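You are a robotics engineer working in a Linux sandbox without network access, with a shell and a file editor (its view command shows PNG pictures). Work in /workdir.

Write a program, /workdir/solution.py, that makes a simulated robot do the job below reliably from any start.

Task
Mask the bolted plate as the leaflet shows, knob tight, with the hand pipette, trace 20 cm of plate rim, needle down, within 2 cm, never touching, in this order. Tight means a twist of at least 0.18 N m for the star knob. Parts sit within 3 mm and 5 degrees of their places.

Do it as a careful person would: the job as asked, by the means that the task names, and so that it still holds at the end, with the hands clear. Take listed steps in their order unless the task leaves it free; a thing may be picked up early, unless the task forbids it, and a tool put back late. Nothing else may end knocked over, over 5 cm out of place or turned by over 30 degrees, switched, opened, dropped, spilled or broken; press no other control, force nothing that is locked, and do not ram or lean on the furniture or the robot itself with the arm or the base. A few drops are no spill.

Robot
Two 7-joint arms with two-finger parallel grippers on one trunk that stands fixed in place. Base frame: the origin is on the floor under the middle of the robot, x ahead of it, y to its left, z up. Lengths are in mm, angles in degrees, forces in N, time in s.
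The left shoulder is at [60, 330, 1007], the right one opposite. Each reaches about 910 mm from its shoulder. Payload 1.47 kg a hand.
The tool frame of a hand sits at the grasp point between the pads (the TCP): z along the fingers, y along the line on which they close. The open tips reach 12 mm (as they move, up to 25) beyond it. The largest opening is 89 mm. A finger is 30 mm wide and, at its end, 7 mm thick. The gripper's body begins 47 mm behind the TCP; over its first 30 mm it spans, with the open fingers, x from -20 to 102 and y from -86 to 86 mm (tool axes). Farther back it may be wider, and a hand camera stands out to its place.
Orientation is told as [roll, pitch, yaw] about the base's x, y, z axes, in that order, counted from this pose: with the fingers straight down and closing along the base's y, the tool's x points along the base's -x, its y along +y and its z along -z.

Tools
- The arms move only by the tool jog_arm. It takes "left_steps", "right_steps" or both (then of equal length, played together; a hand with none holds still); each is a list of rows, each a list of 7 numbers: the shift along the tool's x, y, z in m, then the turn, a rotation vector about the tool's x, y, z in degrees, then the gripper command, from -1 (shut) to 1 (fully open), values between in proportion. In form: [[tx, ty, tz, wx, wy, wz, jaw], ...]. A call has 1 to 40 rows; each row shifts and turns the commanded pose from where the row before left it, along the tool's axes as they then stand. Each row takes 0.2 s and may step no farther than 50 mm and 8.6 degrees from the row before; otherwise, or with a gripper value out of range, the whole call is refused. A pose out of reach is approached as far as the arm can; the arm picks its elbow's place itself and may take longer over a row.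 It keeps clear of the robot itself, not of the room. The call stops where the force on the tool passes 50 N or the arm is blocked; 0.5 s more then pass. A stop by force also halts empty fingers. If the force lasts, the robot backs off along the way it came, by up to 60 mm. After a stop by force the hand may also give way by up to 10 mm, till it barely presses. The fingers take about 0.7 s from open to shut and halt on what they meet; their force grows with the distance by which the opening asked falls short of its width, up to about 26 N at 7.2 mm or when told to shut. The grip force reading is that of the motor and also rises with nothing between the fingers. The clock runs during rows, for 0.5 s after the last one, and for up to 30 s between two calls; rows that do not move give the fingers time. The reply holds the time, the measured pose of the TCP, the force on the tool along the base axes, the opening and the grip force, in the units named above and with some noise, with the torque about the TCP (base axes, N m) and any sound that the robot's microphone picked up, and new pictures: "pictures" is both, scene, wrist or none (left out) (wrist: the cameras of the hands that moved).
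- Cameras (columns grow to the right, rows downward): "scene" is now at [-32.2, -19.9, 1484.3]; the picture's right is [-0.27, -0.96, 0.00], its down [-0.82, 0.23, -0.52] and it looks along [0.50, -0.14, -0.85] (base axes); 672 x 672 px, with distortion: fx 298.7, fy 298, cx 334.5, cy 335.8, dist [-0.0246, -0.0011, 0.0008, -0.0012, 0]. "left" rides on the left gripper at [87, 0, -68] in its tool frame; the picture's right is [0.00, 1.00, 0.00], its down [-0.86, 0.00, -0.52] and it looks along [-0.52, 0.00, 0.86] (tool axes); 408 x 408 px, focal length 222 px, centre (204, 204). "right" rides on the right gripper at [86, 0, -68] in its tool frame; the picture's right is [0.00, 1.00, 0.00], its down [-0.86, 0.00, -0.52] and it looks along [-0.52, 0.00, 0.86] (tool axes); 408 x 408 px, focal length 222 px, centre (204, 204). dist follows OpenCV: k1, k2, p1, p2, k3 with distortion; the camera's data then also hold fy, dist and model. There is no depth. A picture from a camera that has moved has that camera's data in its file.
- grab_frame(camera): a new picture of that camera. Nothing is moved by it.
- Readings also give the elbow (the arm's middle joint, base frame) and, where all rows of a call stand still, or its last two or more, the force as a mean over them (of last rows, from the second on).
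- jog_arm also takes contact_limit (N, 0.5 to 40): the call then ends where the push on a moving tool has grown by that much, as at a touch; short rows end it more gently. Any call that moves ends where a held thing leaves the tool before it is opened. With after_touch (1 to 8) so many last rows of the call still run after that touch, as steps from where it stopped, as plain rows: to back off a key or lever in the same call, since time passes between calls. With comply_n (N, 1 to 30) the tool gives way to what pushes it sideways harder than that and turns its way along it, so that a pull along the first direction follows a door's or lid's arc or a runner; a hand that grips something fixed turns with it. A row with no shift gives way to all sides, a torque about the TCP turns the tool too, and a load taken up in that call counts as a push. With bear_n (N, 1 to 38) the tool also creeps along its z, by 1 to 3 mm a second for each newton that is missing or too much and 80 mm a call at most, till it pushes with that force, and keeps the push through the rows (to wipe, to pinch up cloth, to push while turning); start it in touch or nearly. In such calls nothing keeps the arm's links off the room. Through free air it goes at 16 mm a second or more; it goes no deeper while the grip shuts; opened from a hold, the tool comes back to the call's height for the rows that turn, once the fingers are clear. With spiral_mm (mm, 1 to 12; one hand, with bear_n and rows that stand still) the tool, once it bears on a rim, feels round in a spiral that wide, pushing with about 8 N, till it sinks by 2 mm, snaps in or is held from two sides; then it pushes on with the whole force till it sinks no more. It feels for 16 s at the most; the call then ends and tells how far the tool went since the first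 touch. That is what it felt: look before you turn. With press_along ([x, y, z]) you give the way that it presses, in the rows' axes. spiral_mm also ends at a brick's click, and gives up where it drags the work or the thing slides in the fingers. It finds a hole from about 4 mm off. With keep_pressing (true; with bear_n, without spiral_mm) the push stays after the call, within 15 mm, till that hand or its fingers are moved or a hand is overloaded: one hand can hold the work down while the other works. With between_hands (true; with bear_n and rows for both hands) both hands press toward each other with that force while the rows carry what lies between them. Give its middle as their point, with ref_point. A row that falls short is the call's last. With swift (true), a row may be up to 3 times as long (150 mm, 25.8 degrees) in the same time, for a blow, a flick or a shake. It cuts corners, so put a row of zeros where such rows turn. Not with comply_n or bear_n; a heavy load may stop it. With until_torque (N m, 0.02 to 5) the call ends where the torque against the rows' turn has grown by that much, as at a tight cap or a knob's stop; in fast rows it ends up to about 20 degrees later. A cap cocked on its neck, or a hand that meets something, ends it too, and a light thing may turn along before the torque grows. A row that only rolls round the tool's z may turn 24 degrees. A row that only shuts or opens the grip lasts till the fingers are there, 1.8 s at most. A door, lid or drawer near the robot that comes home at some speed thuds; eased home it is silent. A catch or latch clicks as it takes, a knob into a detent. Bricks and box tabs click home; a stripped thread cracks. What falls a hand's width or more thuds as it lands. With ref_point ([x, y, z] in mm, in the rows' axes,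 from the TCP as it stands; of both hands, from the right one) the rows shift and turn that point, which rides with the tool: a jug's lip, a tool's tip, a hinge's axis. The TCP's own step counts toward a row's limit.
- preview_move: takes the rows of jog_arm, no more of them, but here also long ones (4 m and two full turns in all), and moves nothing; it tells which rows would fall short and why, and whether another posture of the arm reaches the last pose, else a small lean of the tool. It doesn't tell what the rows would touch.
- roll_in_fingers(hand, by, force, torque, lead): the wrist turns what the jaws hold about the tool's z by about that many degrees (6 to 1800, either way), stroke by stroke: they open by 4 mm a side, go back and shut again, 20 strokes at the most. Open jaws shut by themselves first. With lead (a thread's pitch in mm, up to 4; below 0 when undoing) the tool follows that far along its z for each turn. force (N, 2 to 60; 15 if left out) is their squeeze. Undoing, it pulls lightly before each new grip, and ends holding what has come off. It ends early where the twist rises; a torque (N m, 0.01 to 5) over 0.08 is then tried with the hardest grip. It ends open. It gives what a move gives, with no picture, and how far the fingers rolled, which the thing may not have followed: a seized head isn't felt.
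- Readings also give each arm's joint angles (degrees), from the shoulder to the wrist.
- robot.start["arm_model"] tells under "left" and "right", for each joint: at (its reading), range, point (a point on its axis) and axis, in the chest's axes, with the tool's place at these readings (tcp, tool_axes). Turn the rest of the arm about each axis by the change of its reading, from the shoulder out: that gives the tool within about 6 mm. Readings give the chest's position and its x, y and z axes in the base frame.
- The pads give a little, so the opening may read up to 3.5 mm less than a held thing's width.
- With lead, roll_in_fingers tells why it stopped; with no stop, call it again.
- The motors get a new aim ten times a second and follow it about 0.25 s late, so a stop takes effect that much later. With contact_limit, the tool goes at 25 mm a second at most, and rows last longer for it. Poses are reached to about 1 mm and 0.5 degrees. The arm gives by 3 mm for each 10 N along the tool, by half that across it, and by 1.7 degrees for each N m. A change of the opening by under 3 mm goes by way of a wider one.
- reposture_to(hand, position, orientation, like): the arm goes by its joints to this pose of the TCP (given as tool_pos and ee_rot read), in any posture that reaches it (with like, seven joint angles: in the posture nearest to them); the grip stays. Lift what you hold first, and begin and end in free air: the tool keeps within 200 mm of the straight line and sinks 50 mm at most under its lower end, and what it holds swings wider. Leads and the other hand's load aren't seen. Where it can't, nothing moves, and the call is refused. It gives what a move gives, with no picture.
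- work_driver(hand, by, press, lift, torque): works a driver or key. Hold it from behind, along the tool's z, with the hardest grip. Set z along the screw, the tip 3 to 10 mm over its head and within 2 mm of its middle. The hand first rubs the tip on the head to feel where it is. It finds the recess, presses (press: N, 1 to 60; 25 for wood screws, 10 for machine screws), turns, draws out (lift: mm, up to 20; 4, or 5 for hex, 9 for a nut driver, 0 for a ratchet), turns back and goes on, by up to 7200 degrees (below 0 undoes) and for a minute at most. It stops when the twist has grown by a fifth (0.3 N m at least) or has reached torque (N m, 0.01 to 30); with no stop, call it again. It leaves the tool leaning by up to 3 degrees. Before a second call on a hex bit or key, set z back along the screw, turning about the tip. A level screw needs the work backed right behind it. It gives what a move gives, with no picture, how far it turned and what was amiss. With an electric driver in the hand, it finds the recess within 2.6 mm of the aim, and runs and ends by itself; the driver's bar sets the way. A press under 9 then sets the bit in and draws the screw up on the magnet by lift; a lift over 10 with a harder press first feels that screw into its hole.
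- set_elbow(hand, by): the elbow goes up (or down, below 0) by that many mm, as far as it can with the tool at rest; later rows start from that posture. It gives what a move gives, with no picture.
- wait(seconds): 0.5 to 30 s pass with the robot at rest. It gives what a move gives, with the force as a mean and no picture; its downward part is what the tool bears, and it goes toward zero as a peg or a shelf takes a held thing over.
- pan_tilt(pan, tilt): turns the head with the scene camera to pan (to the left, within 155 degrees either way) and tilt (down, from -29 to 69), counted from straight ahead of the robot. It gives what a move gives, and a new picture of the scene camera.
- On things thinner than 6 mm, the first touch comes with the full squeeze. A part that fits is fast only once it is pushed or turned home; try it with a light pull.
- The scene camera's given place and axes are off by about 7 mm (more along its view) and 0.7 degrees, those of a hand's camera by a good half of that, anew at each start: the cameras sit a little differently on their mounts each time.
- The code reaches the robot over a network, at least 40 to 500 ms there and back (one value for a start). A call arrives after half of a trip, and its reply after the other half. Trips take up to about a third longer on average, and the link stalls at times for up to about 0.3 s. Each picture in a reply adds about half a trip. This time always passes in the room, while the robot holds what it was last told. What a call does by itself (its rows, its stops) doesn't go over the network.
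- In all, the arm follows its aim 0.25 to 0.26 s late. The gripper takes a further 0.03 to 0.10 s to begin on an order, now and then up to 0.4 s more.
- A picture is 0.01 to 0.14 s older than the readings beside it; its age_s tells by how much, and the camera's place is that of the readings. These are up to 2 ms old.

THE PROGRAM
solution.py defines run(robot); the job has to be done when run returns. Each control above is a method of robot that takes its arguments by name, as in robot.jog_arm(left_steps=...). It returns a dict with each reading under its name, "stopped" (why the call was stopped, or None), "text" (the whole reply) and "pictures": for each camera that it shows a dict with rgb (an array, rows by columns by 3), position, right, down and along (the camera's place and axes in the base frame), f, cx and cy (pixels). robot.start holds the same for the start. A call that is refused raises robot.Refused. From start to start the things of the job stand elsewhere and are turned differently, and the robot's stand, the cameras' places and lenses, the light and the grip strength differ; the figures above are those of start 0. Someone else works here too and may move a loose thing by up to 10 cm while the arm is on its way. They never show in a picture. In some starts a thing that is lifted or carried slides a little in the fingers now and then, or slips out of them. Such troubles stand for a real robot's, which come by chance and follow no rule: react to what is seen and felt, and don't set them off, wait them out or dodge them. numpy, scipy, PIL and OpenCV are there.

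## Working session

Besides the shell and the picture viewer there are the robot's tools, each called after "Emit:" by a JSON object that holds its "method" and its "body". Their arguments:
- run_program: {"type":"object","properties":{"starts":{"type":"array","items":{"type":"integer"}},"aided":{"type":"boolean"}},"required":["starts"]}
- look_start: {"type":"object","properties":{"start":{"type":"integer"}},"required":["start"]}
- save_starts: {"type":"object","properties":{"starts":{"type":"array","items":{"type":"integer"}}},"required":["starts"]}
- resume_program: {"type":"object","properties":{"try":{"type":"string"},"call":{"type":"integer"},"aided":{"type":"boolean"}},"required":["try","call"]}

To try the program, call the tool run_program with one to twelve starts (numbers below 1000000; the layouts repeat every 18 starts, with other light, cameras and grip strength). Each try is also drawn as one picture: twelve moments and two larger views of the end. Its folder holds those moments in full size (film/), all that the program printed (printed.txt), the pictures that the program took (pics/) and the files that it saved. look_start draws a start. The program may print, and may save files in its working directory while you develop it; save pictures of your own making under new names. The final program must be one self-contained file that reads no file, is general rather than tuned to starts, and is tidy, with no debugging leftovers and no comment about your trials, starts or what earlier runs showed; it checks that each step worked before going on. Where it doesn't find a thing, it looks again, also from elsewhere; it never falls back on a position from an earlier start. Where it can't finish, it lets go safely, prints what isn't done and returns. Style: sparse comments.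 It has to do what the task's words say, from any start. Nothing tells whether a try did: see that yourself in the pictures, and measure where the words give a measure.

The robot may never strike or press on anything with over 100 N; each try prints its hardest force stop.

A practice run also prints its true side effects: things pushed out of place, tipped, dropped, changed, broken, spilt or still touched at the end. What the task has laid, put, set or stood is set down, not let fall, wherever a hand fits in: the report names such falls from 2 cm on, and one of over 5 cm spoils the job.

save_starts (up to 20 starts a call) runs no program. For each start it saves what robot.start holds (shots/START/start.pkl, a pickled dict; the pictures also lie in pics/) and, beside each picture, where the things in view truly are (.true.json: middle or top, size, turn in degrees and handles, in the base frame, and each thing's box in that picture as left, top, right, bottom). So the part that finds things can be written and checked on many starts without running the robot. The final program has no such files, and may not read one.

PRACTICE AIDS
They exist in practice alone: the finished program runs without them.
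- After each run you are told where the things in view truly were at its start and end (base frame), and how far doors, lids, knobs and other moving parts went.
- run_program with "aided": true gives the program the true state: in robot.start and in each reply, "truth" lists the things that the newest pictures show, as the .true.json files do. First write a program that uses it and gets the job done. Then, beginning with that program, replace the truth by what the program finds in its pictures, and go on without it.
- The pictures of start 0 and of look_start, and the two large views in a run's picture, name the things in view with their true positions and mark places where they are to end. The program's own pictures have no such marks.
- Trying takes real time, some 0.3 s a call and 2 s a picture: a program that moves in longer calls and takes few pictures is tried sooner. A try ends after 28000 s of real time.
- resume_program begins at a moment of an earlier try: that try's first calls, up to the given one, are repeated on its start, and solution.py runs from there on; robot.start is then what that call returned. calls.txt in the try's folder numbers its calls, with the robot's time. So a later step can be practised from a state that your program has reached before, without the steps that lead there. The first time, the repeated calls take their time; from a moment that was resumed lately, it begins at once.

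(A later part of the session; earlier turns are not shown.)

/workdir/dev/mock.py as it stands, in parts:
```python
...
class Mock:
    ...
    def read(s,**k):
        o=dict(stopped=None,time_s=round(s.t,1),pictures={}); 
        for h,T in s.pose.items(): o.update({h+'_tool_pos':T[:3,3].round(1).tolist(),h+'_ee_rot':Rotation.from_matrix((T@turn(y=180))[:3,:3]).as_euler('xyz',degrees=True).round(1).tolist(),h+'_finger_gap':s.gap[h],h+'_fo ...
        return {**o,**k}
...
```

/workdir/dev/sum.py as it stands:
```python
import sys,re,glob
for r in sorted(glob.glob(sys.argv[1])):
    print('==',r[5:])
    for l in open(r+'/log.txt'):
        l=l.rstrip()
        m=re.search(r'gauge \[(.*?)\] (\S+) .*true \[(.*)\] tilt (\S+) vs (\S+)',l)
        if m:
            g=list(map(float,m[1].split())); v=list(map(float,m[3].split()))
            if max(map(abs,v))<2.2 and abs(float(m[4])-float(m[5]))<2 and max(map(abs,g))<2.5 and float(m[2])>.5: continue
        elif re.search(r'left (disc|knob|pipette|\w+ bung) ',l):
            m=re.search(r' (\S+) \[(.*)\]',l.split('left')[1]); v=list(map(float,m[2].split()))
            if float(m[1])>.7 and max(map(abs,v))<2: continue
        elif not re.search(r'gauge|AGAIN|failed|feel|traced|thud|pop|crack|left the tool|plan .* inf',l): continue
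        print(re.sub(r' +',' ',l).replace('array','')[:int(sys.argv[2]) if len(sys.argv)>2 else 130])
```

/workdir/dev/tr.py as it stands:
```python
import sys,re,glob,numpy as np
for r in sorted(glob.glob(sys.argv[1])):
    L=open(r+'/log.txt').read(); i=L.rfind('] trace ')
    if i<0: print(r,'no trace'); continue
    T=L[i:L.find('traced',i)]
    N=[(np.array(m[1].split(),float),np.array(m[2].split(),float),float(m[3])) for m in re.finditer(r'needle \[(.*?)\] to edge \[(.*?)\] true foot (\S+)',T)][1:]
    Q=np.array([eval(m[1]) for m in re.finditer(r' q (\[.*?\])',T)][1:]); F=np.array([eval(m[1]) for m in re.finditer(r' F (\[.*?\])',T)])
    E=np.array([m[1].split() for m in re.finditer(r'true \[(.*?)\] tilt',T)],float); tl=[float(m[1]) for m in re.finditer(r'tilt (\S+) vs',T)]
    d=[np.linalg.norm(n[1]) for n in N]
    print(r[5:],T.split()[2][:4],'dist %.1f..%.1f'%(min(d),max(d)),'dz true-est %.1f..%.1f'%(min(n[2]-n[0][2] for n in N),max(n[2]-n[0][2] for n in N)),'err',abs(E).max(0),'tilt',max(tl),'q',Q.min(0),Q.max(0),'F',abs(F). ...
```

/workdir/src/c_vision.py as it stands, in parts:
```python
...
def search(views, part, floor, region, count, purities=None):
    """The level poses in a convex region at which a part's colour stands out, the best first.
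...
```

Emit:
{"method": "run_program", "body": {"starts": [101,102,103,104,105,106,107,108,109,110,111,112], "aided": true}}

```text
start 101: the program ran to its end; ended at 770 s after 263 calls; force stops 0; side effects: none; picture: runs/019_start101/film.png
truly, at the start (base frame, mm): masking disc middle [617.0, 208.0, 751.0], turned -90.0 degrees; star knob middle [420.0, -554.0, 752.0], turned -65.0 degrees; masking bung middle [281.0, 272.0, 762.0], turned -109.0 degrees; masking bung middle [265.0, 226.0, 762.0], turned -109.0 degrees; masking bung middle [250.0, 181.0, 762.0], turned -109.0 degrees; masking bung middle [326.0, 256.0, 762.0], turned -109.0 degrees; masking bung middle [311.0, 211.0, 762.0], turned -109.0 degrees; masking bung middle [295.0, 165.0, 762.0], turned -109.0 degrees; masking bung middle [372.0, 241.0, 762.0], turned -109.0 degrees; masking bung middle [356.0, 196.0, 762.0], turned -109.0 degrees; masking bung middle [341.0, 150.0, 762.0], turned -109.0 degrees; hand pipette middle [461.0, -434.0, 757.0], turned -57.0 degrees; bolted seat plate middle [413.0, -150.0, 791.0], turned -90.0 degrees; leaflet middle [756.0, -115.0, 873.0], turned -89.0 degrees; plug rack middle [311.0, 211.0, 748.0], turned -109.0 degrees
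truly, at the end (base frame, mm): masking disc middle [415.0, -149.0, 784.0], turned -89.0 degrees; star knob middle [415.0, -150.0, 807.0], turned -56.0 degrees; masking bung middle [490.0, -54.0, 790.0], turned 174.0 degrees; masking bung middle [524.0, -150.0, 790.0], turned 176.0 degrees; masking bung middle [515.0, -98.0, 790.0], turned -121.0 degrees; masking bung middle [490.0, -246.0, 790.0], turned 179.0 degrees; masking bung middle [515.0, -202.0, 790.0], turned -168.0 degrees; masking bung middle [541.0, -247.0, 810.0], turned -145.0 degrees; masking bung middle [427.0, -331.0, 812.0], turned -155.0 degrees; masking bung middle [541.0, -53.0, 810.0], turned -132.0 degrees; masking bung middle [427.0, 31.0, 812.0], turned -156.0 degrees; hand pipette middle [459.0, -432.0, 757.0], turned -58.0 degrees; bolted seat plate middle [413.0, -150.0, 791.0], turned -90.0 degrees
cpu 177 sim 769.6 pics 69

start 102: the program ran to its end; ended at 912 s after 284 calls; force stops 0; side effects: none; picture: runs/019_start102/film.png
truly, at the start (base frame, mm): masking disc middle [512.0, 129.0, 751.0], turned -91.0 degrees; star knob middle [270.0, -530.0, 752.0], turned -84.0 degrees; masking bung middle [244.0, 288.0, 762.0], turned -85.0 degrees; masking bung middle [248.0, 240.0, 762.0], turned -85.0 degrees; masking bung middle [252.0, 192.0, 762.0], turned -85.0 degrees; masking bung middle [292.0, 292.0, 762.0], turned -85.0 degrees; masking bung middle [296.0, 244.0, 762.0], turned -85.0 degrees; masking bung middle [300.0, 196.0, 762.0], turned -85.0 degrees; masking bung middle [340.0, 296.0, 762.0], turned -85.0 degrees; masking bung middle [344.0, 248.0, 762.0], turned -85.0 degrees; masking bung middle [348.0, 200.0, 762.0], turned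 -85.0 degrees; hand pipette middle [440.0, -471.0, 757.0], turned -72.0 degrees; bolted seat plate middle [413.0, -150.0, 791.0], turned -90.0 degrees; plug rack middle [296.0, 244.0, 748.0], turned -85.0 degrees; leaflet middle [756.0, 13.0, 873.0], turned -97.0 degrees
truly, at the end (base frame, mm): masking disc middle [416.0, -150.0, 784.0], turned -167.0 degrees; star knob middle [415.0, -150.0, 807.0], turned -58.0 degrees; masking bung middle [490.0, -54.0, 790.0], turned -169.0 degrees; masking bung middle [524.0, -150.0, 790.0], turned -153.0 degrees; masking bung middle [515.0, -98.0, 790.0], turned -99.0 degrees; masking bung middle [490.0, -246.0, 790.0], turned -173.0 degrees; masking bung middle [515.0, -202.0, 790.0], turned -157.0 degrees; masking bung middle [541.0, -53.0, 810.0], turned -94.0 degrees; masking bung middle [427.0, -331.0, 812.0], turned -138.0 degrees; masking bung middle [427.0, 31.0, 812.0], turned -100.0 degrees; masking bung middle [541.0, -247.0, 810.0], turned -166.0 degrees; hand pipette middle [439.0, -468.0, 757.0], turned -71.0 degrees; bolted seat plate middle [413.0, -150.0, 791.0], turned -90.0 degrees
cpu 240 sim 911.8 pics 74

start 103: the program ran to its end; ended at 895 s after 290 calls; force stops 0; side effects: none; picture: runs/019_start103/film.png
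truly, at the start (base frame, mm): masking disc middle [548.0, 166.0, 751.0], turned -116.0 degrees; star knob middle [249.0, -452.0, 752.0], turned -54.0 degrees; masking bung middle [258.0, 283.0, 762.0], turned -76.0 degrees; masking bung middle [269.0, 237.0, 762.0], turned -76.0 degrees; masking bung middle [280.0, 190.0, 762.0], turned -76.0 degrees; masking bung middle [305.0, 295.0, 762.0], turned -76.0 degrees; masking bung middle [316.0, 248.0, 762.0], turned -76.0 degrees; masking bung middle [327.0, 201.0, 762.0], turned -76.0 degrees; masking bung middle [351.0, 306.0, 762.0], turned -76.0 degrees; masking bung middle [362.0, 259.0, 762.0], turned -76.0 degrees; masking bung middle [374.0, 213.0, 762.0], turned -76.0 degrees; hand pipette middle [448.0, -443.0, 757.0], turned -59.0 degrees; bolted seat plate middle [413.0, -150.0, 791.0], turned -90.0 degrees; plug rack middle [316.0, 248.0, 748.0], turned -76.0 degrees; leaflet middle [705.0, -176.0, 873.0], turned -80.0 degrees
truly, at the end (base frame, mm): masking disc middle [415.0, -150.0, 784.0], turned -151.0 degrees; star knob middle [415.0, -150.0, 807.0], turned -59.0 degrees; masking bung middle [490.0, -54.0, 790.0], turned -88.0 degrees; masking bung middle [524.0, -150.0, 790.0], turned 178.0 degrees; masking bung middle [515.0, -98.0, 790.0], turned -76.0 degrees; masking bung middle [490.0, -246.0, 790.0], turned -108.0 degrees; masking bung middle [515.0, -202.0, 790.0], turned -148.0 degrees; masking bung middle [541.0, -53.0, 810.0], turned -96.0 degrees; masking bung middle [427.0, -331.0, 812.0], turned -139.0 degrees; masking bung middle [427.0, 31.0, 812.0], turned -61.0 degrees; masking bung middle [541.0, -247.0, 810.0], turned 168.0 degrees; hand pipette middle [446.0, -438.0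, 757.0], turned -60.0 degrees; bolted seat plate middle [413.0, -150.0, 791.0], turned -90.0 degrees
cpu 201 sim 895.2 pics 73

start 104: the program ran to its end; ended at 821 s after 279 calls; force stops 0; side effects: none; picture: runs/019_start104/film.png
truly, at the start (base frame, mm): masking disc middle [507.0, 192.0, 751.0], turned -85.0 degrees; star knob middle [418.0, -589.0, 752.0], turned -117.0 degrees; masking bung middle [284.0, 254.0, 762.0], turned -95.0 degrees; masking bung middle [279.0, 206.0, 762.0], turned -95.0 degrees; masking bung middle [275.0, 158.0, 762.0], turned -95.0 degrees; masking bung middle [332.0, 250.0, 762.0], turned -95.0 degrees; masking bung middle [327.0, 202.0, 762.0], turned -95.0 degrees; masking bung middle [323.0, 154.0, 762.0], turned -95.0 degrees; masking bung middle [379.0, 245.0, 762.0], turned -95.0 degrees; masking bung middle [375.0, 197.0, 762.0], turned -95.0 degrees; masking bung middle [371.0, 150.0, 762.0], turned -95.0 degrees; hand pipette middle [338.0, -466.0, 757.0], turned -97.0 degrees; bolted seat plate middle [413.0, -150.0, 791.0], turned -90.0 degrees; plug rack middle [327.0, 202.0, 748.0], turned -95.0 degrees; leaflet middle [737.0, -14.0, 873.0], turned -86.0 degrees
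truly, at the end (base frame, mm): masking disc middle [415.0, -151.0, 784.0], turned -101.0 degrees; star knob middle [415.0, -150.0, 807.0], turned -118.0 degrees; masking bung middle [490.0, -54.0, 790.0], turned -167.0 degrees; masking bung middle [524.0, -150.0, 790.0], turned -168.0 degrees; masking bung middle [515.0, -202.0, 790.0], turned -152.0 degrees; masking bung middle [490.0, -246.0, 790.0], turned 176.0 degrees; masking bung middle [515.0, -98.0, 790.0], turned -108.0 degrees; masking bung middle [427.0, 31.0, 812.0], turned -110.0 degrees; masking bung middle [427.0, -331.0, 812.0], turned -157.0 degrees; masking bung middle [541.0, -53.0, 810.0], turned -117.0 degrees; masking bung middle [541.0, -247.0, 810.0], turned 140.0 degrees; hand pipette middle [339.0, -467.0, 757.0], turned -97.0 degrees; bolted seat plate middle [413.0, -150.0, 791.0], turned -90.0 degrees
cpu 188 sim 820.7 pics 69

start 105: the program ran to its end; ended at 797 s after 271 calls; force stops 0; side effects: none; picture: runs/019_start105/film.png
truly, at the start (base frame, mm): masking disc middle [564.0, 171.0, 751.0], turned -118.0 degrees; star knob middle [394.0, -583.0, 752.0], turned -64.0 degrees; masking bung middle [254.0, 272.0, 762.0], turned -95.0 degrees; masking bung middle [249.0, 224.0, 762.0], turned -95.0 degrees; masking bung middle [245.0, 176.0, 762.0], turned -95.0 degrees; masking bung middle [301.0, 268.0, 762.0], turned -95.0 degrees; masking bung middle [297.0, 220.0, 762.0], turned -95.0 degrees; masking bung middle [293.0, 172.0, 762.0], turned -95.0 degrees; masking bung middle [349.0, 264.0, 762.0], turned -95.0 degrees; masking bung middle [345.0, 216.0, 762.0], turned -95.0 degrees; masking bung middle [341.0, 168.0, 762.0], turned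 -95.0 degrees; hand pipette middle [378.0, -461.0, 757.0], turned -118.0 degrees; bolted seat plate middle [413.0, -150.0, 791.0], turned -90.0 degrees; plug rack middle [297.0, 220.0, 748.0], turned -95.0 degrees; leaflet middle [661.0, -175.0, 873.0], turned -88.0 degrees
truly, at the end (base frame, mm): masking disc middle [415.0, -151.0, 784.0], turned -134.0 degrees; star knob middle [415.0, -150.0, 807.0], turned -55.0 degrees; masking bung middle [490.0, -54.0, 790.0], turned -171.0 degrees; masking bung middle [524.0, -150.0, 790.0], turned -168.0 degrees; masking bung middle [515.0, -98.0, 790.0], turned -123.0 degrees; masking bung middle [490.0, -246.0, 790.0], turned 177.0 degrees; masking bung middle [515.0, -202.0, 790.0], turned -150.0 degrees; masking bung middle [427.0, 31.0, 812.0], turned -143.0 degrees; masking bung middle [427.0, -331.0, 812.0], turned -167.0 degrees; masking bung middle [541.0, -53.0, 810.0], turned -116.0 degrees; masking bung middle [541.0, -247.0, 810.0], turned -162.0 degrees; hand pipette middle [378.0, -461.0, 757.0], turned -117.0 degrees; bolted seat plate middle [413.0, -150.0, 791.0], turned -90.0 degrees
cpu 173 sim 797.2 pics 69

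start 106: the program ran to its end; ended at 797 s after 270 calls; force stops 0; side effects: none; picture: runs/019_start106/film.png
truly, at the start (base frame, mm): masking disc middle [533.0, 208.0, 751.0], turned -113.0 degrees; star knob middle [274.0, -557.0, 752.0], turned -96.0 degrees; masking bung middle [250.0, 207.0, 762.0], turned -75.0 degrees; masking bung middle [263.0, 160.0, 762.0], turned -75.0 degrees; masking bung middle [275.0, 114.0, 762.0], turned -75.0 degrees; masking bung middle [297.0, 219.0, 762.0], turned -75.0 degrees; masking bung middle [309.0, 172.0, 762.0], turned -75.0 degrees; masking bung middle [321.0, 126.0, 762.0], turned -75.0 degrees; masking bung middle [343.0, 231.0, 762.0], turned -75.0 degrees; masking bung middle [355.0, 185.0, 762.0], turned -75.0 degrees; masking bung middle [368.0, 138.0, 762.0], turned -75.0 degrees; hand pipette middle [328.0, -476.0, 757.0], turned -82.0 degrees; bolted seat plate middle [413.0, -150.0, 791.0], turned -90.0 degrees; plug rack middle [309.0, 172.0, 748.0], turned -75.0 degrees; leaflet middle [727.0, -164.0, 873.0], turned -95.0 degrees
truly, at the end (base frame, mm): masking disc middle [415.0, -151.0, 784.0], turned -129.0 degrees; star knob middle [415.0, -150.0, 807.0], turned -57.0 degrees; masking bung middle [490.0, -54.0, 790.0], turned -119.0 degrees; masking bung middle [524.0, -150.0, 790.0], turned -164.0 degrees; masking bung middle [490.0, -246.0, 790.0], turned -179.0 degrees; masking bung middle [515.0, -202.0, 790.0], turned -119.0 degrees; masking bung middle [515.0, -98.0, 790.0], turned -149.0 degrees; masking bung middle [541.0, -247.0, 810.0], turned 149.0 degrees; masking bung middle [427.0, -331.0, 812.0], turned -138.0 degrees; masking bung middle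 [541.0, -53.0, 810.0], turned -110.0 degrees; masking bung middle [427.0, 31.0, 812.0], turned -106.0 degrees; hand pipette middle [328.0, -474.0, 757.0], turned -82.0 degrees; bolted seat plate middle [413.0, -150.0, 791.0], turned -90.0 degrees
cpu 175 sim 797.0 pics 69

start 107: the program ran to its end; ended at 793 s after 268 calls; force stops 0; side effects: none; picture: runs/019_start107/film.png
truly, at the start (base frame, mm): masking disc middle [566.0, 227.0, 751.0], turned -107.0 degrees; star knob middle [341.0, -606.0, 752.0], turned -126.0 degrees; masking bung middle [256.0, 234.0, 762.0], turned -76.0 degrees; masking bung middle [268.0, 188.0, 762.0], turned -76.0 degrees; masking bung middle [280.0, 141.0, 762.0], turned -76.0 degrees; masking bung middle [303.0, 246.0, 762.0], turned -76.0 degrees; masking bung middle [314.0, 200.0, 762.0], turned -76.0 degrees; masking bung middle [326.0, 153.0, 762.0], turned -76.0 degrees; masking bung middle [349.0, 258.0, 762.0], turned -76.0 degrees; masking bung middle [361.0, 212.0, 762.0], turned -76.0 degrees; masking bung middle [373.0, 165.0, 762.0], turned -76.0 degrees; hand pipette middle [476.0, -444.0, 757.0], turned -101.0 degrees; bolted seat plate middle [413.0, -150.0, 791.0], turned -90.0 degrees; plug rack middle [314.0, 200.0, 748.0], turned -76.0 degrees; leaflet middle [693.0, -146.0, 873.0], turned -108.0 degrees
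truly, at the end (base frame, mm): masking disc middle [415.0, -150.0, 784.0], turned -107.0 degrees; star knob middle [415.0, -150.0, 807.0], turned -118.0 degrees; masking bung middle [490.0, -54.0, 790.0], turned -88.0 degrees; masking bung middle [524.0, -150.0, 790.0], turned -164.0 degrees; masking bung middle [515.0, -202.0, 790.0], turned -148.0 degrees; masking bung middle [490.0, -246.0, 790.0], turned -136.0 degrees; masking bung middle [515.0, -98.0, 790.0], turned -75.0 degrees; masking bung middle [427.0, 31.0, 812.0], turned -137.0 degrees; masking bung middle [427.0, -331.0, 812.0], turned -152.0 degrees; masking bung middle [541.0, -53.0, 810.0], turned -111.0 degrees; masking bung middle [541.0, -247.0, 810.0], turned -142.0 degrees; hand pipette middle [476.0, -441.0, 757.0], turned -101.0 degrees; bolted seat plate middle [413.0, -150.0, 791.0], turned -90.0 degrees
cpu 165 sim 792.5 pics 69

start 108: the program ran to its end; ended at 891 s after 267 calls; force stops 0; side effects: none; picture: runs/019_start108/film.png
truly, at the start (base frame, mm): masking disc middle [495.0, 219.0, 751.0], turned -85.0 degrees; star knob middle [416.0, -610.0, 752.0], turned -111.0 degrees; masking bung middle [270.0, 282.0, 762.0], turned -89.0 degrees; masking bung middle [271.0, 234.0, 762.0], turned -89.0 degrees; masking bung middle [272.0, 186.0, 762.0], turned -89.0 degrees; masking bung middle [318.0, 283.0, 762.0], turned -89.0 degrees; masking bung middle [319.0, 235.0, 762.0], turned -89.0 degrees; masking bung middle [320.0, 187.0, 762.0], turned -89.0 degrees; masking bung middle [366.0, 285.0, 762.0], turned -89.0 degrees; masking bung middle [367.0, 237.0, 762.0], turned -89.0 degrees; masking bung middle [368.0, 189.0, 762.0], turned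 -89.0 degrees; hand pipette middle [343.0, -444.0, 757.0], turned -90.0 degrees; bolted seat plate middle [413.0, -150.0, 791.0], turned -90.0 degrees; plug rack middle [319.0, 235.0, 748.0], turned -89.0 degrees; leaflet middle [732.0, 76.0, 873.0], turned -102.0 degrees
truly, at the end (base frame, mm): masking disc middle [415.0, -151.0, 784.0], turned -101.0 degrees; star knob middle [415.0, -150.0, 807.0], turned -117.0 degrees; masking bung middle [490.0, -54.0, 790.0], turned -165.0 degrees; masking bung middle [524.0, -150.0, 790.0], turned -178.0 degrees; masking bung middle [515.0, -98.0, 790.0], turned -164.0 degrees; masking bung middle [490.0, -246.0, 790.0], turned -178.0 degrees; masking bung middle [515.0, -202.0, 790.0], turned -162.0 degrees; masking bung middle [541.0, -53.0, 810.0], turned -82.0 degrees; masking bung middle [427.0, -331.0, 812.0], turned -137.0 degrees; masking bung middle [427.0, 31.0, 812.0], turned -118.0 degrees; masking bung middle [541.0, -247.0, 810.0], turned -170.0 degrees; hand pipette middle [343.0, -443.0, 757.0], turned -90.0 degrees; bolted seat plate middle [413.0, -150.0, 791.0], turned -90.0 degrees
cpu 183 sim 890.4 pics 69

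start 109: the program ran to its end; ended at 915 s after 302 calls; force stops 0; side effects: none; picture: runs/019_start109/film.png
truly, at the start (base frame, mm): masking disc middle [553.0, 181.0, 751.0], turned -95.0 degrees; star knob middle [315.0, -593.0, 752.0], turned -88.0 degrees; masking bung middle [274.0, 226.0, 762.0], turned -87.0 degrees; masking bung middle [276.0, 178.0, 762.0], turned -87.0 degrees; masking bung middle [279.0, 131.0, 762.0], turned -87.0 degrees; masking bung middle [322.0, 229.0, 762.0], turned -87.0 degrees; masking bung middle [324.0, 181.0, 762.0], turned -87.0 degrees; masking bung middle [327.0, 133.0, 762.0], turned -87.0 degrees; masking bung middle [370.0, 231.0, 762.0], turned -87.0 degrees; masking bung middle [372.0, 183.0, 762.0], turned -87.0 degrees; masking bung middle [375.0, 135.0, 762.0], turned -87.0 degrees; hand pipette middle [478.0, -518.0, 757.0], turned -127.0 degrees; bolted seat plate middle [413.0, -150.0, 791.0], turned -90.0 degrees; plug rack middle [324.0, 181.0, 748.0], turned -87.0 degrees; leaflet middle [749.0, -123.0, 873.0], turned -90.0 degrees
truly, at the end (base frame, mm): masking disc middle [415.0, -151.0, 784.0], turned -109.0 degrees; star knob middle [415.0, -150.0, 807.0], turned -58.0 degrees; masking bung middle [524.0, -150.0, 790.0], turned -175.0 degrees; masking bung middle [515.0, -98.0, 790.0], turned -147.0 degrees; masking bung middle [515.0, -202.0, 790.0], turned -161.0 degrees; masking bung middle [490.0, -246.0, 790.0], turned -177.0 degrees; masking bung middle [490.0, -54.0, 790.0], turned -179.0 degrees; masking bung middle [541.0, -247.0, 810.0], turned 150.0 degrees; masking bung middle [427.0, -331.0, 812.0], turned -150.0 degrees; masking bung middle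 [541.0, -53.0, 810.0], turned -106.0 degrees; masking bung middle [427.0, 31.0, 812.0], turned -137.0 degrees; hand pipette middle [478.0, -518.0, 757.0], turned -127.0 degrees; bolted seat plate middle [413.0, -150.0, 791.0], turned -90.0 degrees
cpu 223 sim 914.6 pics 72

start 110: the program ran to its end; ended at 810 s after 268 calls; force stops 0; side effects: none; picture: runs/019_start110/film.png
truly, at the start (base frame, mm): masking disc middle [482.0, 217.0, 751.0], turned -90.0 degrees; star knob middle [395.0, -565.0, 752.0], turned -96.0 degrees; masking bung middle [266.0, 233.0, 762.0], turned -91.0 degrees; masking bung middle [265.0, 185.0, 762.0], turned -91.0 degrees; masking bung middle [264.0, 137.0, 762.0], turned -91.0 degrees; masking bung middle [314.0, 233.0, 762.0], turned -91.0 degrees; masking bung middle [313.0, 185.0, 762.0], turned -91.0 degrees; masking bung middle [312.0, 137.0, 762.0], turned -91.0 degrees; masking bung middle [362.0, 232.0, 762.0], turned -91.0 degrees; masking bung middle [361.0, 184.0, 762.0], turned -91.0 degrees; masking bung middle [360.0, 136.0, 762.0], turned -91.0 degrees; hand pipette middle [479.0, -445.0, 757.0], turned -67.0 degrees; bolted seat plate middle [413.0, -150.0, 791.0], turned -90.0 degrees; leaflet middle [716.0, -26.0, 873.0], turned -98.0 degrees; plug rack middle [313.0, 185.0, 748.0], turned -91.0 degrees
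truly, at the end (base frame, mm): masking disc middle [415.0, -150.0, 784.0], turned -105.0 degrees; star knob middle [415.0, -150.0, 807.0], turned -118.0 degrees; masking bung middle [524.0, -150.0, 790.0], turned -165.0 degrees; masking bung middle [515.0, -98.0, 790.0], turned -104.0 degrees; masking bung middle [515.0, -202.0, 790.0], turned -165.0 degrees; masking bung middle [490.0, -246.0, 790.0], turned -150.0 degrees; masking bung middle [490.0, -54.0, 790.0], turned -135.0 degrees; masking bung middle [541.0, -247.0, 810.0], turned 147.0 degrees; masking bung middle [427.0, -331.0, 812.0], turned -138.0 degrees; masking bung middle [541.0, -53.0, 810.0], turned -112.0 degrees; masking bung middle [427.0, 31.0, 812.0], turned -153.0 degrees; hand pipette middle [479.0, -445.0, 757.0], turned -67.0 degrees; bolted seat plate middle [413.0, -150.0, 791.0], turned -90.0 degrees
cpu 192 sim 810.1 pics 69

start 111: the program ran to its end; ended at 814 s after 276 calls; force stops 0; side effects: none; picture: runs/019_start111/film.png
truly, at the start (base frame, mm): masking disc middle [702.0, 202.0, 751.0], turned -93.0 degrees; star knob middle [471.0, -553.0, 752.0], turned -120.0 degrees; masking bung middle [423.0, 269.0, 762.0], turned -98.0 degrees; masking bung middle [416.0, 222.0, 762.0], turned -98.0 degrees; masking bung middle [409.0, 174.0, 762.0], turned -98.0 degrees; masking bung middle [470.0, 262.0, 762.0], turned -98.0 degrees; masking bung middle [463.0, 215.0, 762.0], turned -98.0 degrees; masking bung middle [457.0, 167.0, 762.0], turned -98.0 degrees; masking bung middle [518.0, 256.0, 762.0], turned -98.0 degrees; masking bung middle [511.0, 208.0, 762.0], turned -98.0 degrees; masking bung middle [504.0, 161.0, 762.0], turned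 -98.0 degrees; hand pipette middle [658.0, -402.0, 757.0], turned -78.0 degrees; bolted seat plate middle [563.0, -100.0, 791.0], turned -90.0 degrees; plug rack middle [463.0, 215.0, 748.0], turned -98.0 degrees
truly, at the end (base frame, mm): masking disc middle [565.0, -101.0, 784.0], turned -108.0 degrees; star knob middle [565.0, -100.0, 807.0], turned -117.0 degrees; masking bung middle [640.0, -4.0, 790.0], turned -112.0 degrees; masking bung middle [665.0, -48.0, 790.0], turned -158.0 degrees; masking bung middle [674.0, -100.0, 790.0], turned 169.0 degrees; masking bung middle [640.0, -196.0, 790.0], turned -142.0 degrees; masking bung middle [665.0, -152.0, 790.0], turned -155.0 degrees; masking bung middle [577.0, 81.0, 812.0], turned -82.0 degrees; masking bung middle [691.0, -3.0, 810.0], turned -89.0 degrees; masking bung middle [691.0, -197.0, 810.0], turned -79.0 degrees; masking bung middle [577.0, -281.0, 812.0], turned -173.0 degrees; hand pipette middle [659.0, -403.0, 757.0], turned -78.0 degrees; bolted seat plate middle [563.0, -100.0, 791.0], turned -90.0 degrees
cpu 164 sim 814.2 pics 69

start 112: the program ran to its end; ended at 782 s after 283 calls; force stops 0; side effects: none; picture: runs/019_start112/film.png
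truly, at the start (base frame, mm): masking disc middle [615.0, 48.0, 751.0], turned -74.0 degrees; star knob middle [330.0, -646.0, 752.0], turned -99.0 degrees; masking bung middle [329.0, 76.0, 762.0], turned -102.0 degrees; masking bung middle [319.0, 29.0, 762.0], turned -102.0 degrees; masking bung middle [309.0, -18.0, 762.0], turned -102.0 degrees; masking bung middle [376.0, 66.0, 762.0], turned -102.0 degrees; masking bung middle [366.0, 19.0, 762.0], turned -102.0 degrees; masking bung middle [356.0, -28.0, 762.0], turned -102.0 degrees; masking bung middle [423.0, 55.0, 762.0], turned -102.0 degrees; masking bung middle [413.0, 9.0, 762.0], turned -102.0 degrees; masking bung middle [402.0, -38.0, 762.0], turned -102.0 degrees; hand pipette middle [555.0, -652.0, 757.0], turned -72.0 degrees; bolted seat plate middle [462.0, -300.0, 791.0], turned -90.0 degrees; plug rack middle [366.0, 19.0, 748.0], turned -102.0 degrees
truly, at the end (base frame, mm): masking disc middle [465.0, -300.0, 784.0], turned -105.0 degrees; star knob middle [465.0, -300.0, 807.0], turned -58.0 degrees; masking bung middle [574.0, -300.0, 790.0], turned -162.0 degrees; masking bung middle [565.0, -248.0, 790.0], turned -179.0 degrees; masking bung middle [565.0, -352.0, 790.0], turned 169.0 degrees; masking bung middle [540.0, -204.0, 790.0], turned -133.0 degrees; masking bung middle [540.0, -396.0, 790.0], turned -175.0 degrees; masking bung middle [477.0, -119.0, 812.0], turned -166.0 degrees; masking bung middle [591.0, -203.0, 810.0], turned -107.0 degrees; masking bung middle [591.0, -397.0, 810.0], turned 152.0 degrees; masking bung middle [477.0, -481.0, 812.0], turned 124.0 degrees; hand pipette middle [555.0, -652.0, 757.0], turned -72.0 degrees; bolted seat plate middle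 [462.0, -300.0, 791.0], turned -90.0 degrees
cpu 161 sim 781.6 pics 71
```

```bash
cd /workdir && python3 dev/sum.py 'runs/019_*' 150 | grep -v "gauge" | head -60; python3 dev/sum.py 'runs/019_*' 150 | grep -c gauge; python3 dev/tr.py 'runs/019_*' | cut -c1-200
```

```text
== 019_start101
[35] feel [-0.4 -0.4 0.5] ['snap']
[67] traced 12.560044294577395
[69] left pipette 0.51 [0.3 4.5 0. ]
== 019_start102
[16] feel [-0.7 -0.6 -3.3] []
[72] traced 12.330515361169722
[74] left pipette 0.75 [-0.4 3.7 0. ]
== 019_start103
[14] feel [-2. 1.7 -0.6] []
[52] grasp failed 33.3
[59] feel [-1.8 0.4 0.1] ['snap']
[60] left green bung 0.98 [-0.2 -0.4 2.3]
[71] traced 13.305969429774585
[73] left pipette 0.46 [0.7 5.2 0. ]
== 019_start104
[14] feel [ 0.4 -0.1 0.5] []
[35] feel [-1.7 0.3 0.9] ['snap']
[67] traced 11.527780463351622
== 019_start105
[67] traced 12.935757219859362
== 019_start106
[67] traced 11.861112207555292
== 019_start107
[56] left green bung 0.95 [-0.4 0.2 2.1]
[67] traced 12.33765143790408
== 019_start108
[31] feel [-0.2 -0.9 0.1] ['snap']
[67] traced 11.754048795558361
[69] left pipette 0.59 [1.1 3.6 0. ]
== 019_start109
[14] feel [ 0.2 -1.5 1. ] []
[22] feel [ 0.2 -0.4 7.9] []
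[30] feel [-1.1 0.1 0.5] ['snap']
[38] feel [-1.7 0. 0.2] ['snap']
[42] feel [-0.4 0.3 0.3] ['snap']
[54] feel [-1.8 1.4 0.9] ['snap']
[55] left green bung 0.96 [-0.3 0.6 2.3]
[70] traced 12.549183575426053
== 019_start110
[51] feel [-1.4 0.9 -0.9] ['snap']
[67] traced 11.428194248278182
[69] left pipette 0.71 [ 0.7 2.3 -0. ]
== 019_start111
[27] feel [-0.8 0.3 0.4] ['snap']
[31] feel [-1.4 0.3 0.3] ['snap']
[35] feel [-1. 0.2 0.1] ['snap']
[43] feel [-2.2 0.3 -2.5] ['snap']
[47] feel [-1.1 0.5 0.2] ['snap']
[51] feel [-1.6 -0.3 -0.9] ['snap']
[55] feel [-1. 1.2 0.7] ['snap']
[67] traced 12.829262427463716
== 019_start112
[22] grasp failed 30.6
[37] feel [-0.7 -0.1 0.5] ['snap']
[69] traced 12.395409883909602
44
019_start101 0.66 dist 8.9..12.4 dz true-est -0.8..0.5 err [1.2 1.6 3.5] tilt 1.0 q [ -16   17   -9   79   75   93 -141] [   1   46    4  124   89  106 -122] F 3.5
019_start102 0.62 dist 9.6..11.3 dz true-est -0.2..0.5 err [0.9 0.6 2.9] tilt 0.0 q [ -32   18   10   80   67   88 -142] [  -9   48   22  124   88   98 -121] F 3.7
019_start103 1.82 dist 9.6..12.7 dz true-est 0.1..1.2 err [0.9 1.  5.6] tilt 1.0 q [ -54   16   30   86   59   82 -143] [ -23   48   37  129   87   90 -120] F 4.9
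019_start104 0.63 dist 9.3..11.0 dz true-est -0.1..0.6 err [0.7 0.8 0.9] tilt 0.0 q [  76  -63 -120   83   38   61 -138] [ 148  -28  -95  135   80   80 -110] F 4.2
019_start105 4.51 dist 9.4..12.2 dz true-est -0.4..0.9 err [1.2 0.5 0.7] tilt 1.0 q [  29   10  -40  102   97   80 -144] [  36   36  -29  136  115  106 -130] F 4.1
019_start106 1.23 dist 9.3..11.4 dz true-est -0.1..0.7 err [0.6 0.7 2.3] tilt 1.0 q [  84  -69 -111   91   32   30 -132] [ 146  -58  -86  135   64   69 -109] F 3.8
019_start107 4.44 dist 7.8..10.4 dz true-est 0.1..0.9 err [0.8 0.7 0.3] tilt 0.0 q [   4    8  -14  102   89   75 -146] [  16   33   -4  136  113   95 -130] F 3.6
019_start108 1.04 dist 9.5..10.8 dz true-est -0.5..0.3 err [1.7 0.6 3.3] tilt 1.0 q [ -29   16   13   86   69   81 -142] [  -7   46   24  127   94   94 -124] F 4.1
019_start109 0.60 dist 7.9..11.6 dz true-est 0.0..1.0 err [2.5 0.7 1.6] tilt 1.0 q [ -20   17   -2   80   72   91 -141] [  -3   45   12  124   90  102 -122] F 3.7
019_start110 3.35 dist 8.0..10.9 dz true-est 0.1..1.1 err [1.  0.5 2.3] tilt 1.0 q [  -3   11  -16   96   87   85 -144] [  10   37   -4  134  102   99 -128] F 3.8
019_start111 1.17 dist 9.3..12.1 dz true-est 0.3..1.3 err [1.4 0.8 1.1] tilt 1.0 q [ -28   16   20   77   84   59 -156] [ -10   49   22  126  131   70 -121] F 4.2
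019_start112 1.22 dist 9.6..12.3 dz true-est 0.2..1.0 err [1.4 0.8 1.1] tilt 1.0 q [ -51   16   12   95   74   80 -144] [ -32   38   21  127   99   91 -126] F 4.0
```

```bash
cd /workdir && grep -n -B9 -A12 "grasp failed" runs/019_start103/log.txt | cut -c1-200; echo ------; grep -n -B9 -A8 "grasp failed" runs/019_start112/log.txt | cut -c1-200
```

```text
284-jog_arm l 17  t 704.2 [361.1, 259.4, 841.2] [0.0, -0.2, 150.0] F [0.5, -0.2, 1.0] gap 32.5 q [-1, -20, 15, 159, 8, 40, -23]  
285-PIC 50 left
286-[51]   seen green bung [358.8 257.8 761. ] err [-1.2 -0.2 -1. ] 0.0
287-jog_arm l 2  t 706.5 [358.1, 257.0, 829.9] [-0.1, 0.4, 150.0] F [-1.2, 0.3, 0.7] gap 32.5 q [-1, -18, 16, 160, 8, 37, -22]  
288-jog_arm l 10 {'contact_limit': 6} t 709.3 [357.8, 256.3, 782.2] [0.0, -0.2, 150.0] F [-0.3, 0.8, -0.4] gap 32.5 q [-2, -8, 17, 162, 5, 26, -20]  
289-PIC 51 left
290-[52]   close green bung [358.5 258.  761. ] err [-1.5  0.  -1. ] 89.5 -0.2 -1.8 -2.3
291-jog_arm l 1  t 711.1 [358.5, 255.3, 783.9] [0.1, 0.0, 150.0] F [-0.6, 0.9, 6.1] gap 20.6 q [-2, -8, 17, 162, 6, 26, -20]  
292-jog_arm l 1  t 712.8 [358.1, 255.1, 783.8] [0.0, -0.1, 150.0] F [0.3, 0.3, -0.4] gap 33.3 q [-2, -8, 17, 162, 5, 26, -20]  
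293:[52] grasp failed 33.3
294-jog_arm l 5  t 714.6 [357.4, 256.3, 837.2] [0.0, 0.0, 150.0] F [-0.1, 0.3, 0.1] gap 33.3 q [0, -20, 16, 160, 8, 39, -22]  
295-[52] plan green bung left 1.2 [358.8 257.8 755. ] [307.3 -13.6 784.5   0.    0.  -16.4]
296-jog_arm l 3  t 718.8 [358.9, 258.0, 839.0] [0.0, -0.1, 150.0] F [0.6, -0.3, 0.4] gap 33.3 q [-1, -20, 15, 159, 8, 40, -22]  
297-PIC 52 left
298-[53]   seen green bung [357.7 253.9 761. ] err [-1.3 -0.1 -1. ] 0.0
299-jog_arm l 2  t 721.3 [357.9, 254.6, 828.9] [0.0, -0.2, 150.0] F [-0.3, -0.8, -0.6] gap 33.3 q [0, -18, 16, 160, 8, 38, -22]  
300-jog_arm l 10 {'contact_limit': 6} t 724.1 [357.8, 254.1, 785.0] [0.0, -0.2, 150.0] F [0.6, 0.1, -0.1] gap 33.3 q [-2, -8, 17, 162, 6, 27, -20]  
301-PIC 53 left
302-[54]   close green bung [357.5 254.5 761. ] err [-1.5  0.5 -1. ] 90.5 -0.4 -0.2 0.5
303-jog_arm l 1  t 725.8 [357.9, 254.0, 785.3] [0.0, -0.1, 150.0] F [-0.2, -0.7, 0.3] gap 17.0 q [-2, -8, 17, 162, 6, 27, -20]  
304-jog_arm l 7  t 728.2 [357.7, 253.5, 840.4] [0.0, -0.1, 150.0] F [-0.2, 0.0, 0.2] gap 17.0 q [0, -20, 15, 159, 8, 40, -22]  
305-jog_arm l 11  t 732.4 [422.3, -0.4, 876.5] [-23.2, -1.4, 165.3] F [0.1, -1.0, -1.0] gap 17.0 q [18, 25, 38, 104, -33, 76, 54]  
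------
98-[20]   left knob 0.95 [-0.4 -0.4 -0.9]
99-[20] plan red bung right 2.1 [331.2  74.3 755.6] [486.7  56.2 785.1   0.    0.    3.8]
100-jog_arm r 14  t 345.2 [326.1, 74.2, 838.4] [0.0, -0.1, -119.8] F [0.8, -0.2, 0.3] gap 30.6 q [30, 14, 28, 124, -10, 44, 4]  
101-PIC 20 right
102-[21]   seen red bung [329.   75.2 761.6] err [-0.  -0.8 -0.4] 0.0
103-jog_arm r 1  t 352.1 [329.7, 75.9, 830.9] [0.0, 0.0, -119.9] F [-0.1, 0.1, -0.5] gap 30.6 q [30, 16, 27, 123, -11, 43, 4]  
104-jog_arm r 10 {'contact_limit': 6} t 354.8 [332.7, 74.9, 785.4] [0.0, -0.1, -119.9] F [-0.6, -0.3, 0.0] gap 30.6 q [32, 22, 25, 124, -15, 37, 7]  
105-PIC 21 right
106-[22]   close red bung [328.4  75.2 761.6] err [-0.6 -0.8 -0.4] 81.0 -1.8 -3.9 0.3
107:[22] grasp failed 30.6
108-jog_arm r 5  t 357.1 [332.6, 74.6, 840.2] [0.0, 0.0, -119.9] F [0.0, -0.3, -0.2] gap 30.6 q [30, 15, 27, 123, -10, 44, 3]  
109-[22] plan red bung right 2.1 [329.   75.2 755.6] [486.3  56.4 785.1   0.    0.    3.6]
110-jog_arm r 3  t 361.0 [328.7, 75.6, 839.8] [0.0, 0.0, -120.4] F [0.0, -0.5, 0.3] gap 30.6 q [30, 15, 28, 123, -10, 44, 4]  
111-PIC 22 right
112-[23]   seen red bung [328.7  75.1 761.6] err [-0.3 -0.9 -0.4] 0.0
113-jog_arm r 1  t 368.8 [328.2, 73.9, 830.3] [0.0, -0.1, -119.9] F [-0.9, 0.3, -0.3] gap 30.6 q [30, 16, 27, 124, -10, 43, 4]  
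114-jog_arm r 10 {'contact_limit': 6} t 371.5 [328.9, 75.2, 784.5] [0.0, -0.1, -119.9] F [-0.8, 0.4, 0.6] gap 30.6 q [32, 22, 25, 124, -15, 37, 7]  
115-PIC 23 right
```

View /workdir/runs/019_start106/film.png

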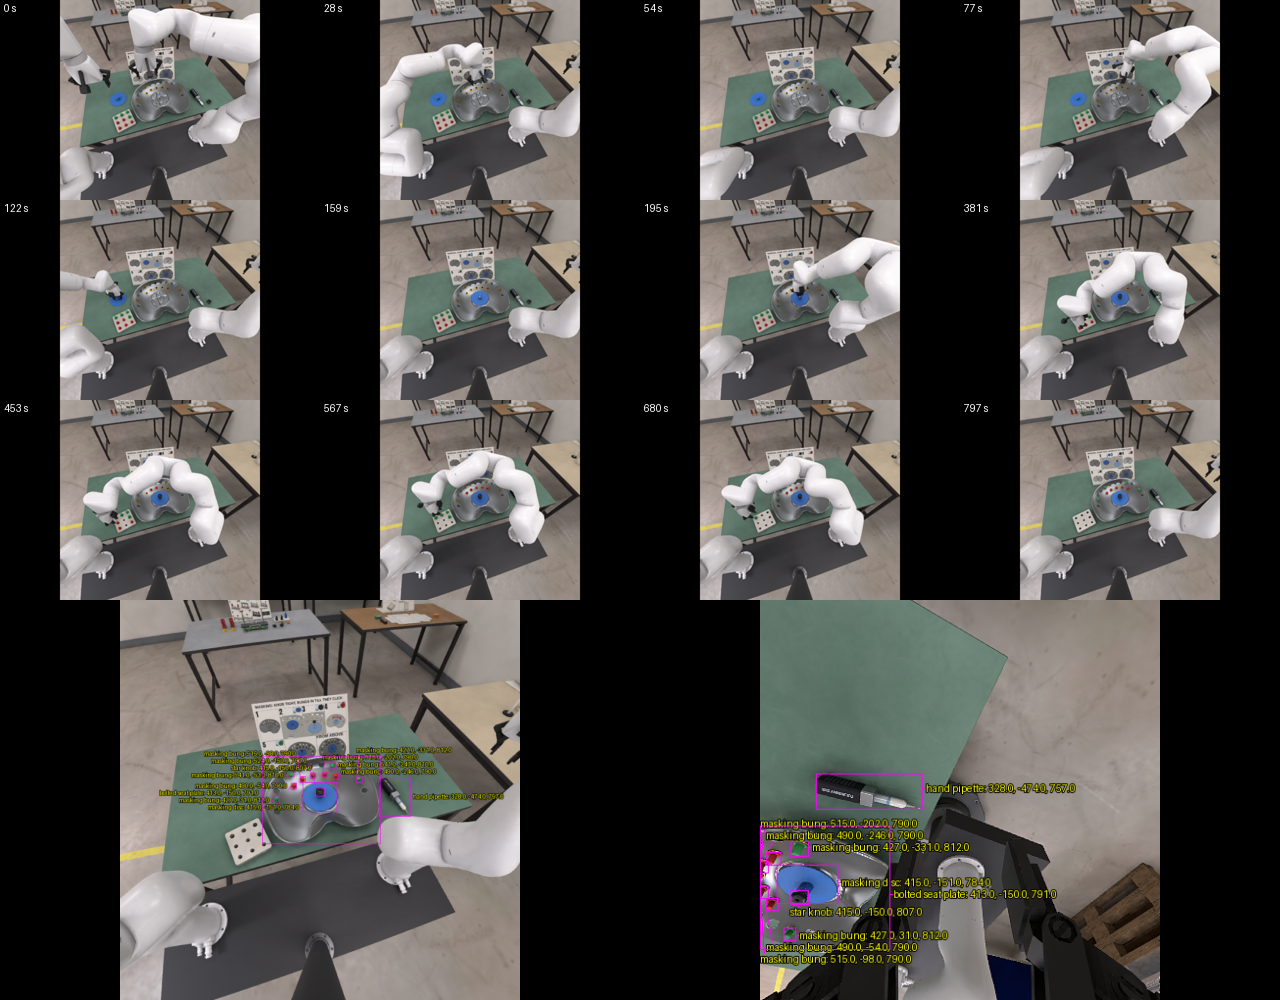

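```bash
cd /workdir && cat > /tmp/a.py <<'EOF'
import re,glob,numpy as np
np.set_printoptions(suppress=True,precision=2)
M=[];L=[]
for r in sorted(glob.glob('runs/01[69]_*')):
    ls=open(r+'/log.txt').read().split('\n')
    for i,l in enumerate(ls):
        m=re.search(r'close (.*?) \[.*\] (\S+) (\S+) (\S+) (\S+)$',l)
        if m and 'bung' in m[1]: M.append([float(x) for x in m.groups()[1:]])
        m=re.search(r'lined \[(.*)\]',l)
        if m: L.append([float(x) for x in m[1].split()])
M=np.array(M);L=np.array(L)
print(len(M),'borne',np.percentile(M[:,0],[0,5,50]))
for k,n in zip((1,2,3),'xyz'): print(n,np.percentile(M[:,k],[0,2,10,50,90,98,100]))
print('lined',len(L),np.percentile(np.hypot(*L.T),[10,50,75,90,98,100]))
EOF
python3 /tmp/a.py; python3 -m pyflakes --version; python3 -m flake8 --version; python3 -m pycodestyle --version
```

```text
218 borne [54.6 76.9 88.5]
x [-3.   -2.13 -1.2  -0.1   1.1   1.8   2.4 ]
y [-3.9  -2.23 -1.1  -0.    1.1   1.8   2.7 ]
z [-2.6  -1.9  -1.03 -0.1   0.8   1.67  2.5 ]
lined 381 [0.22 0.61 0.86 1.12 1.58 2.34]
python3.13: No module named pyflakes
python3.13: No module named flake8
python3.13: No module named pycodestyle
```

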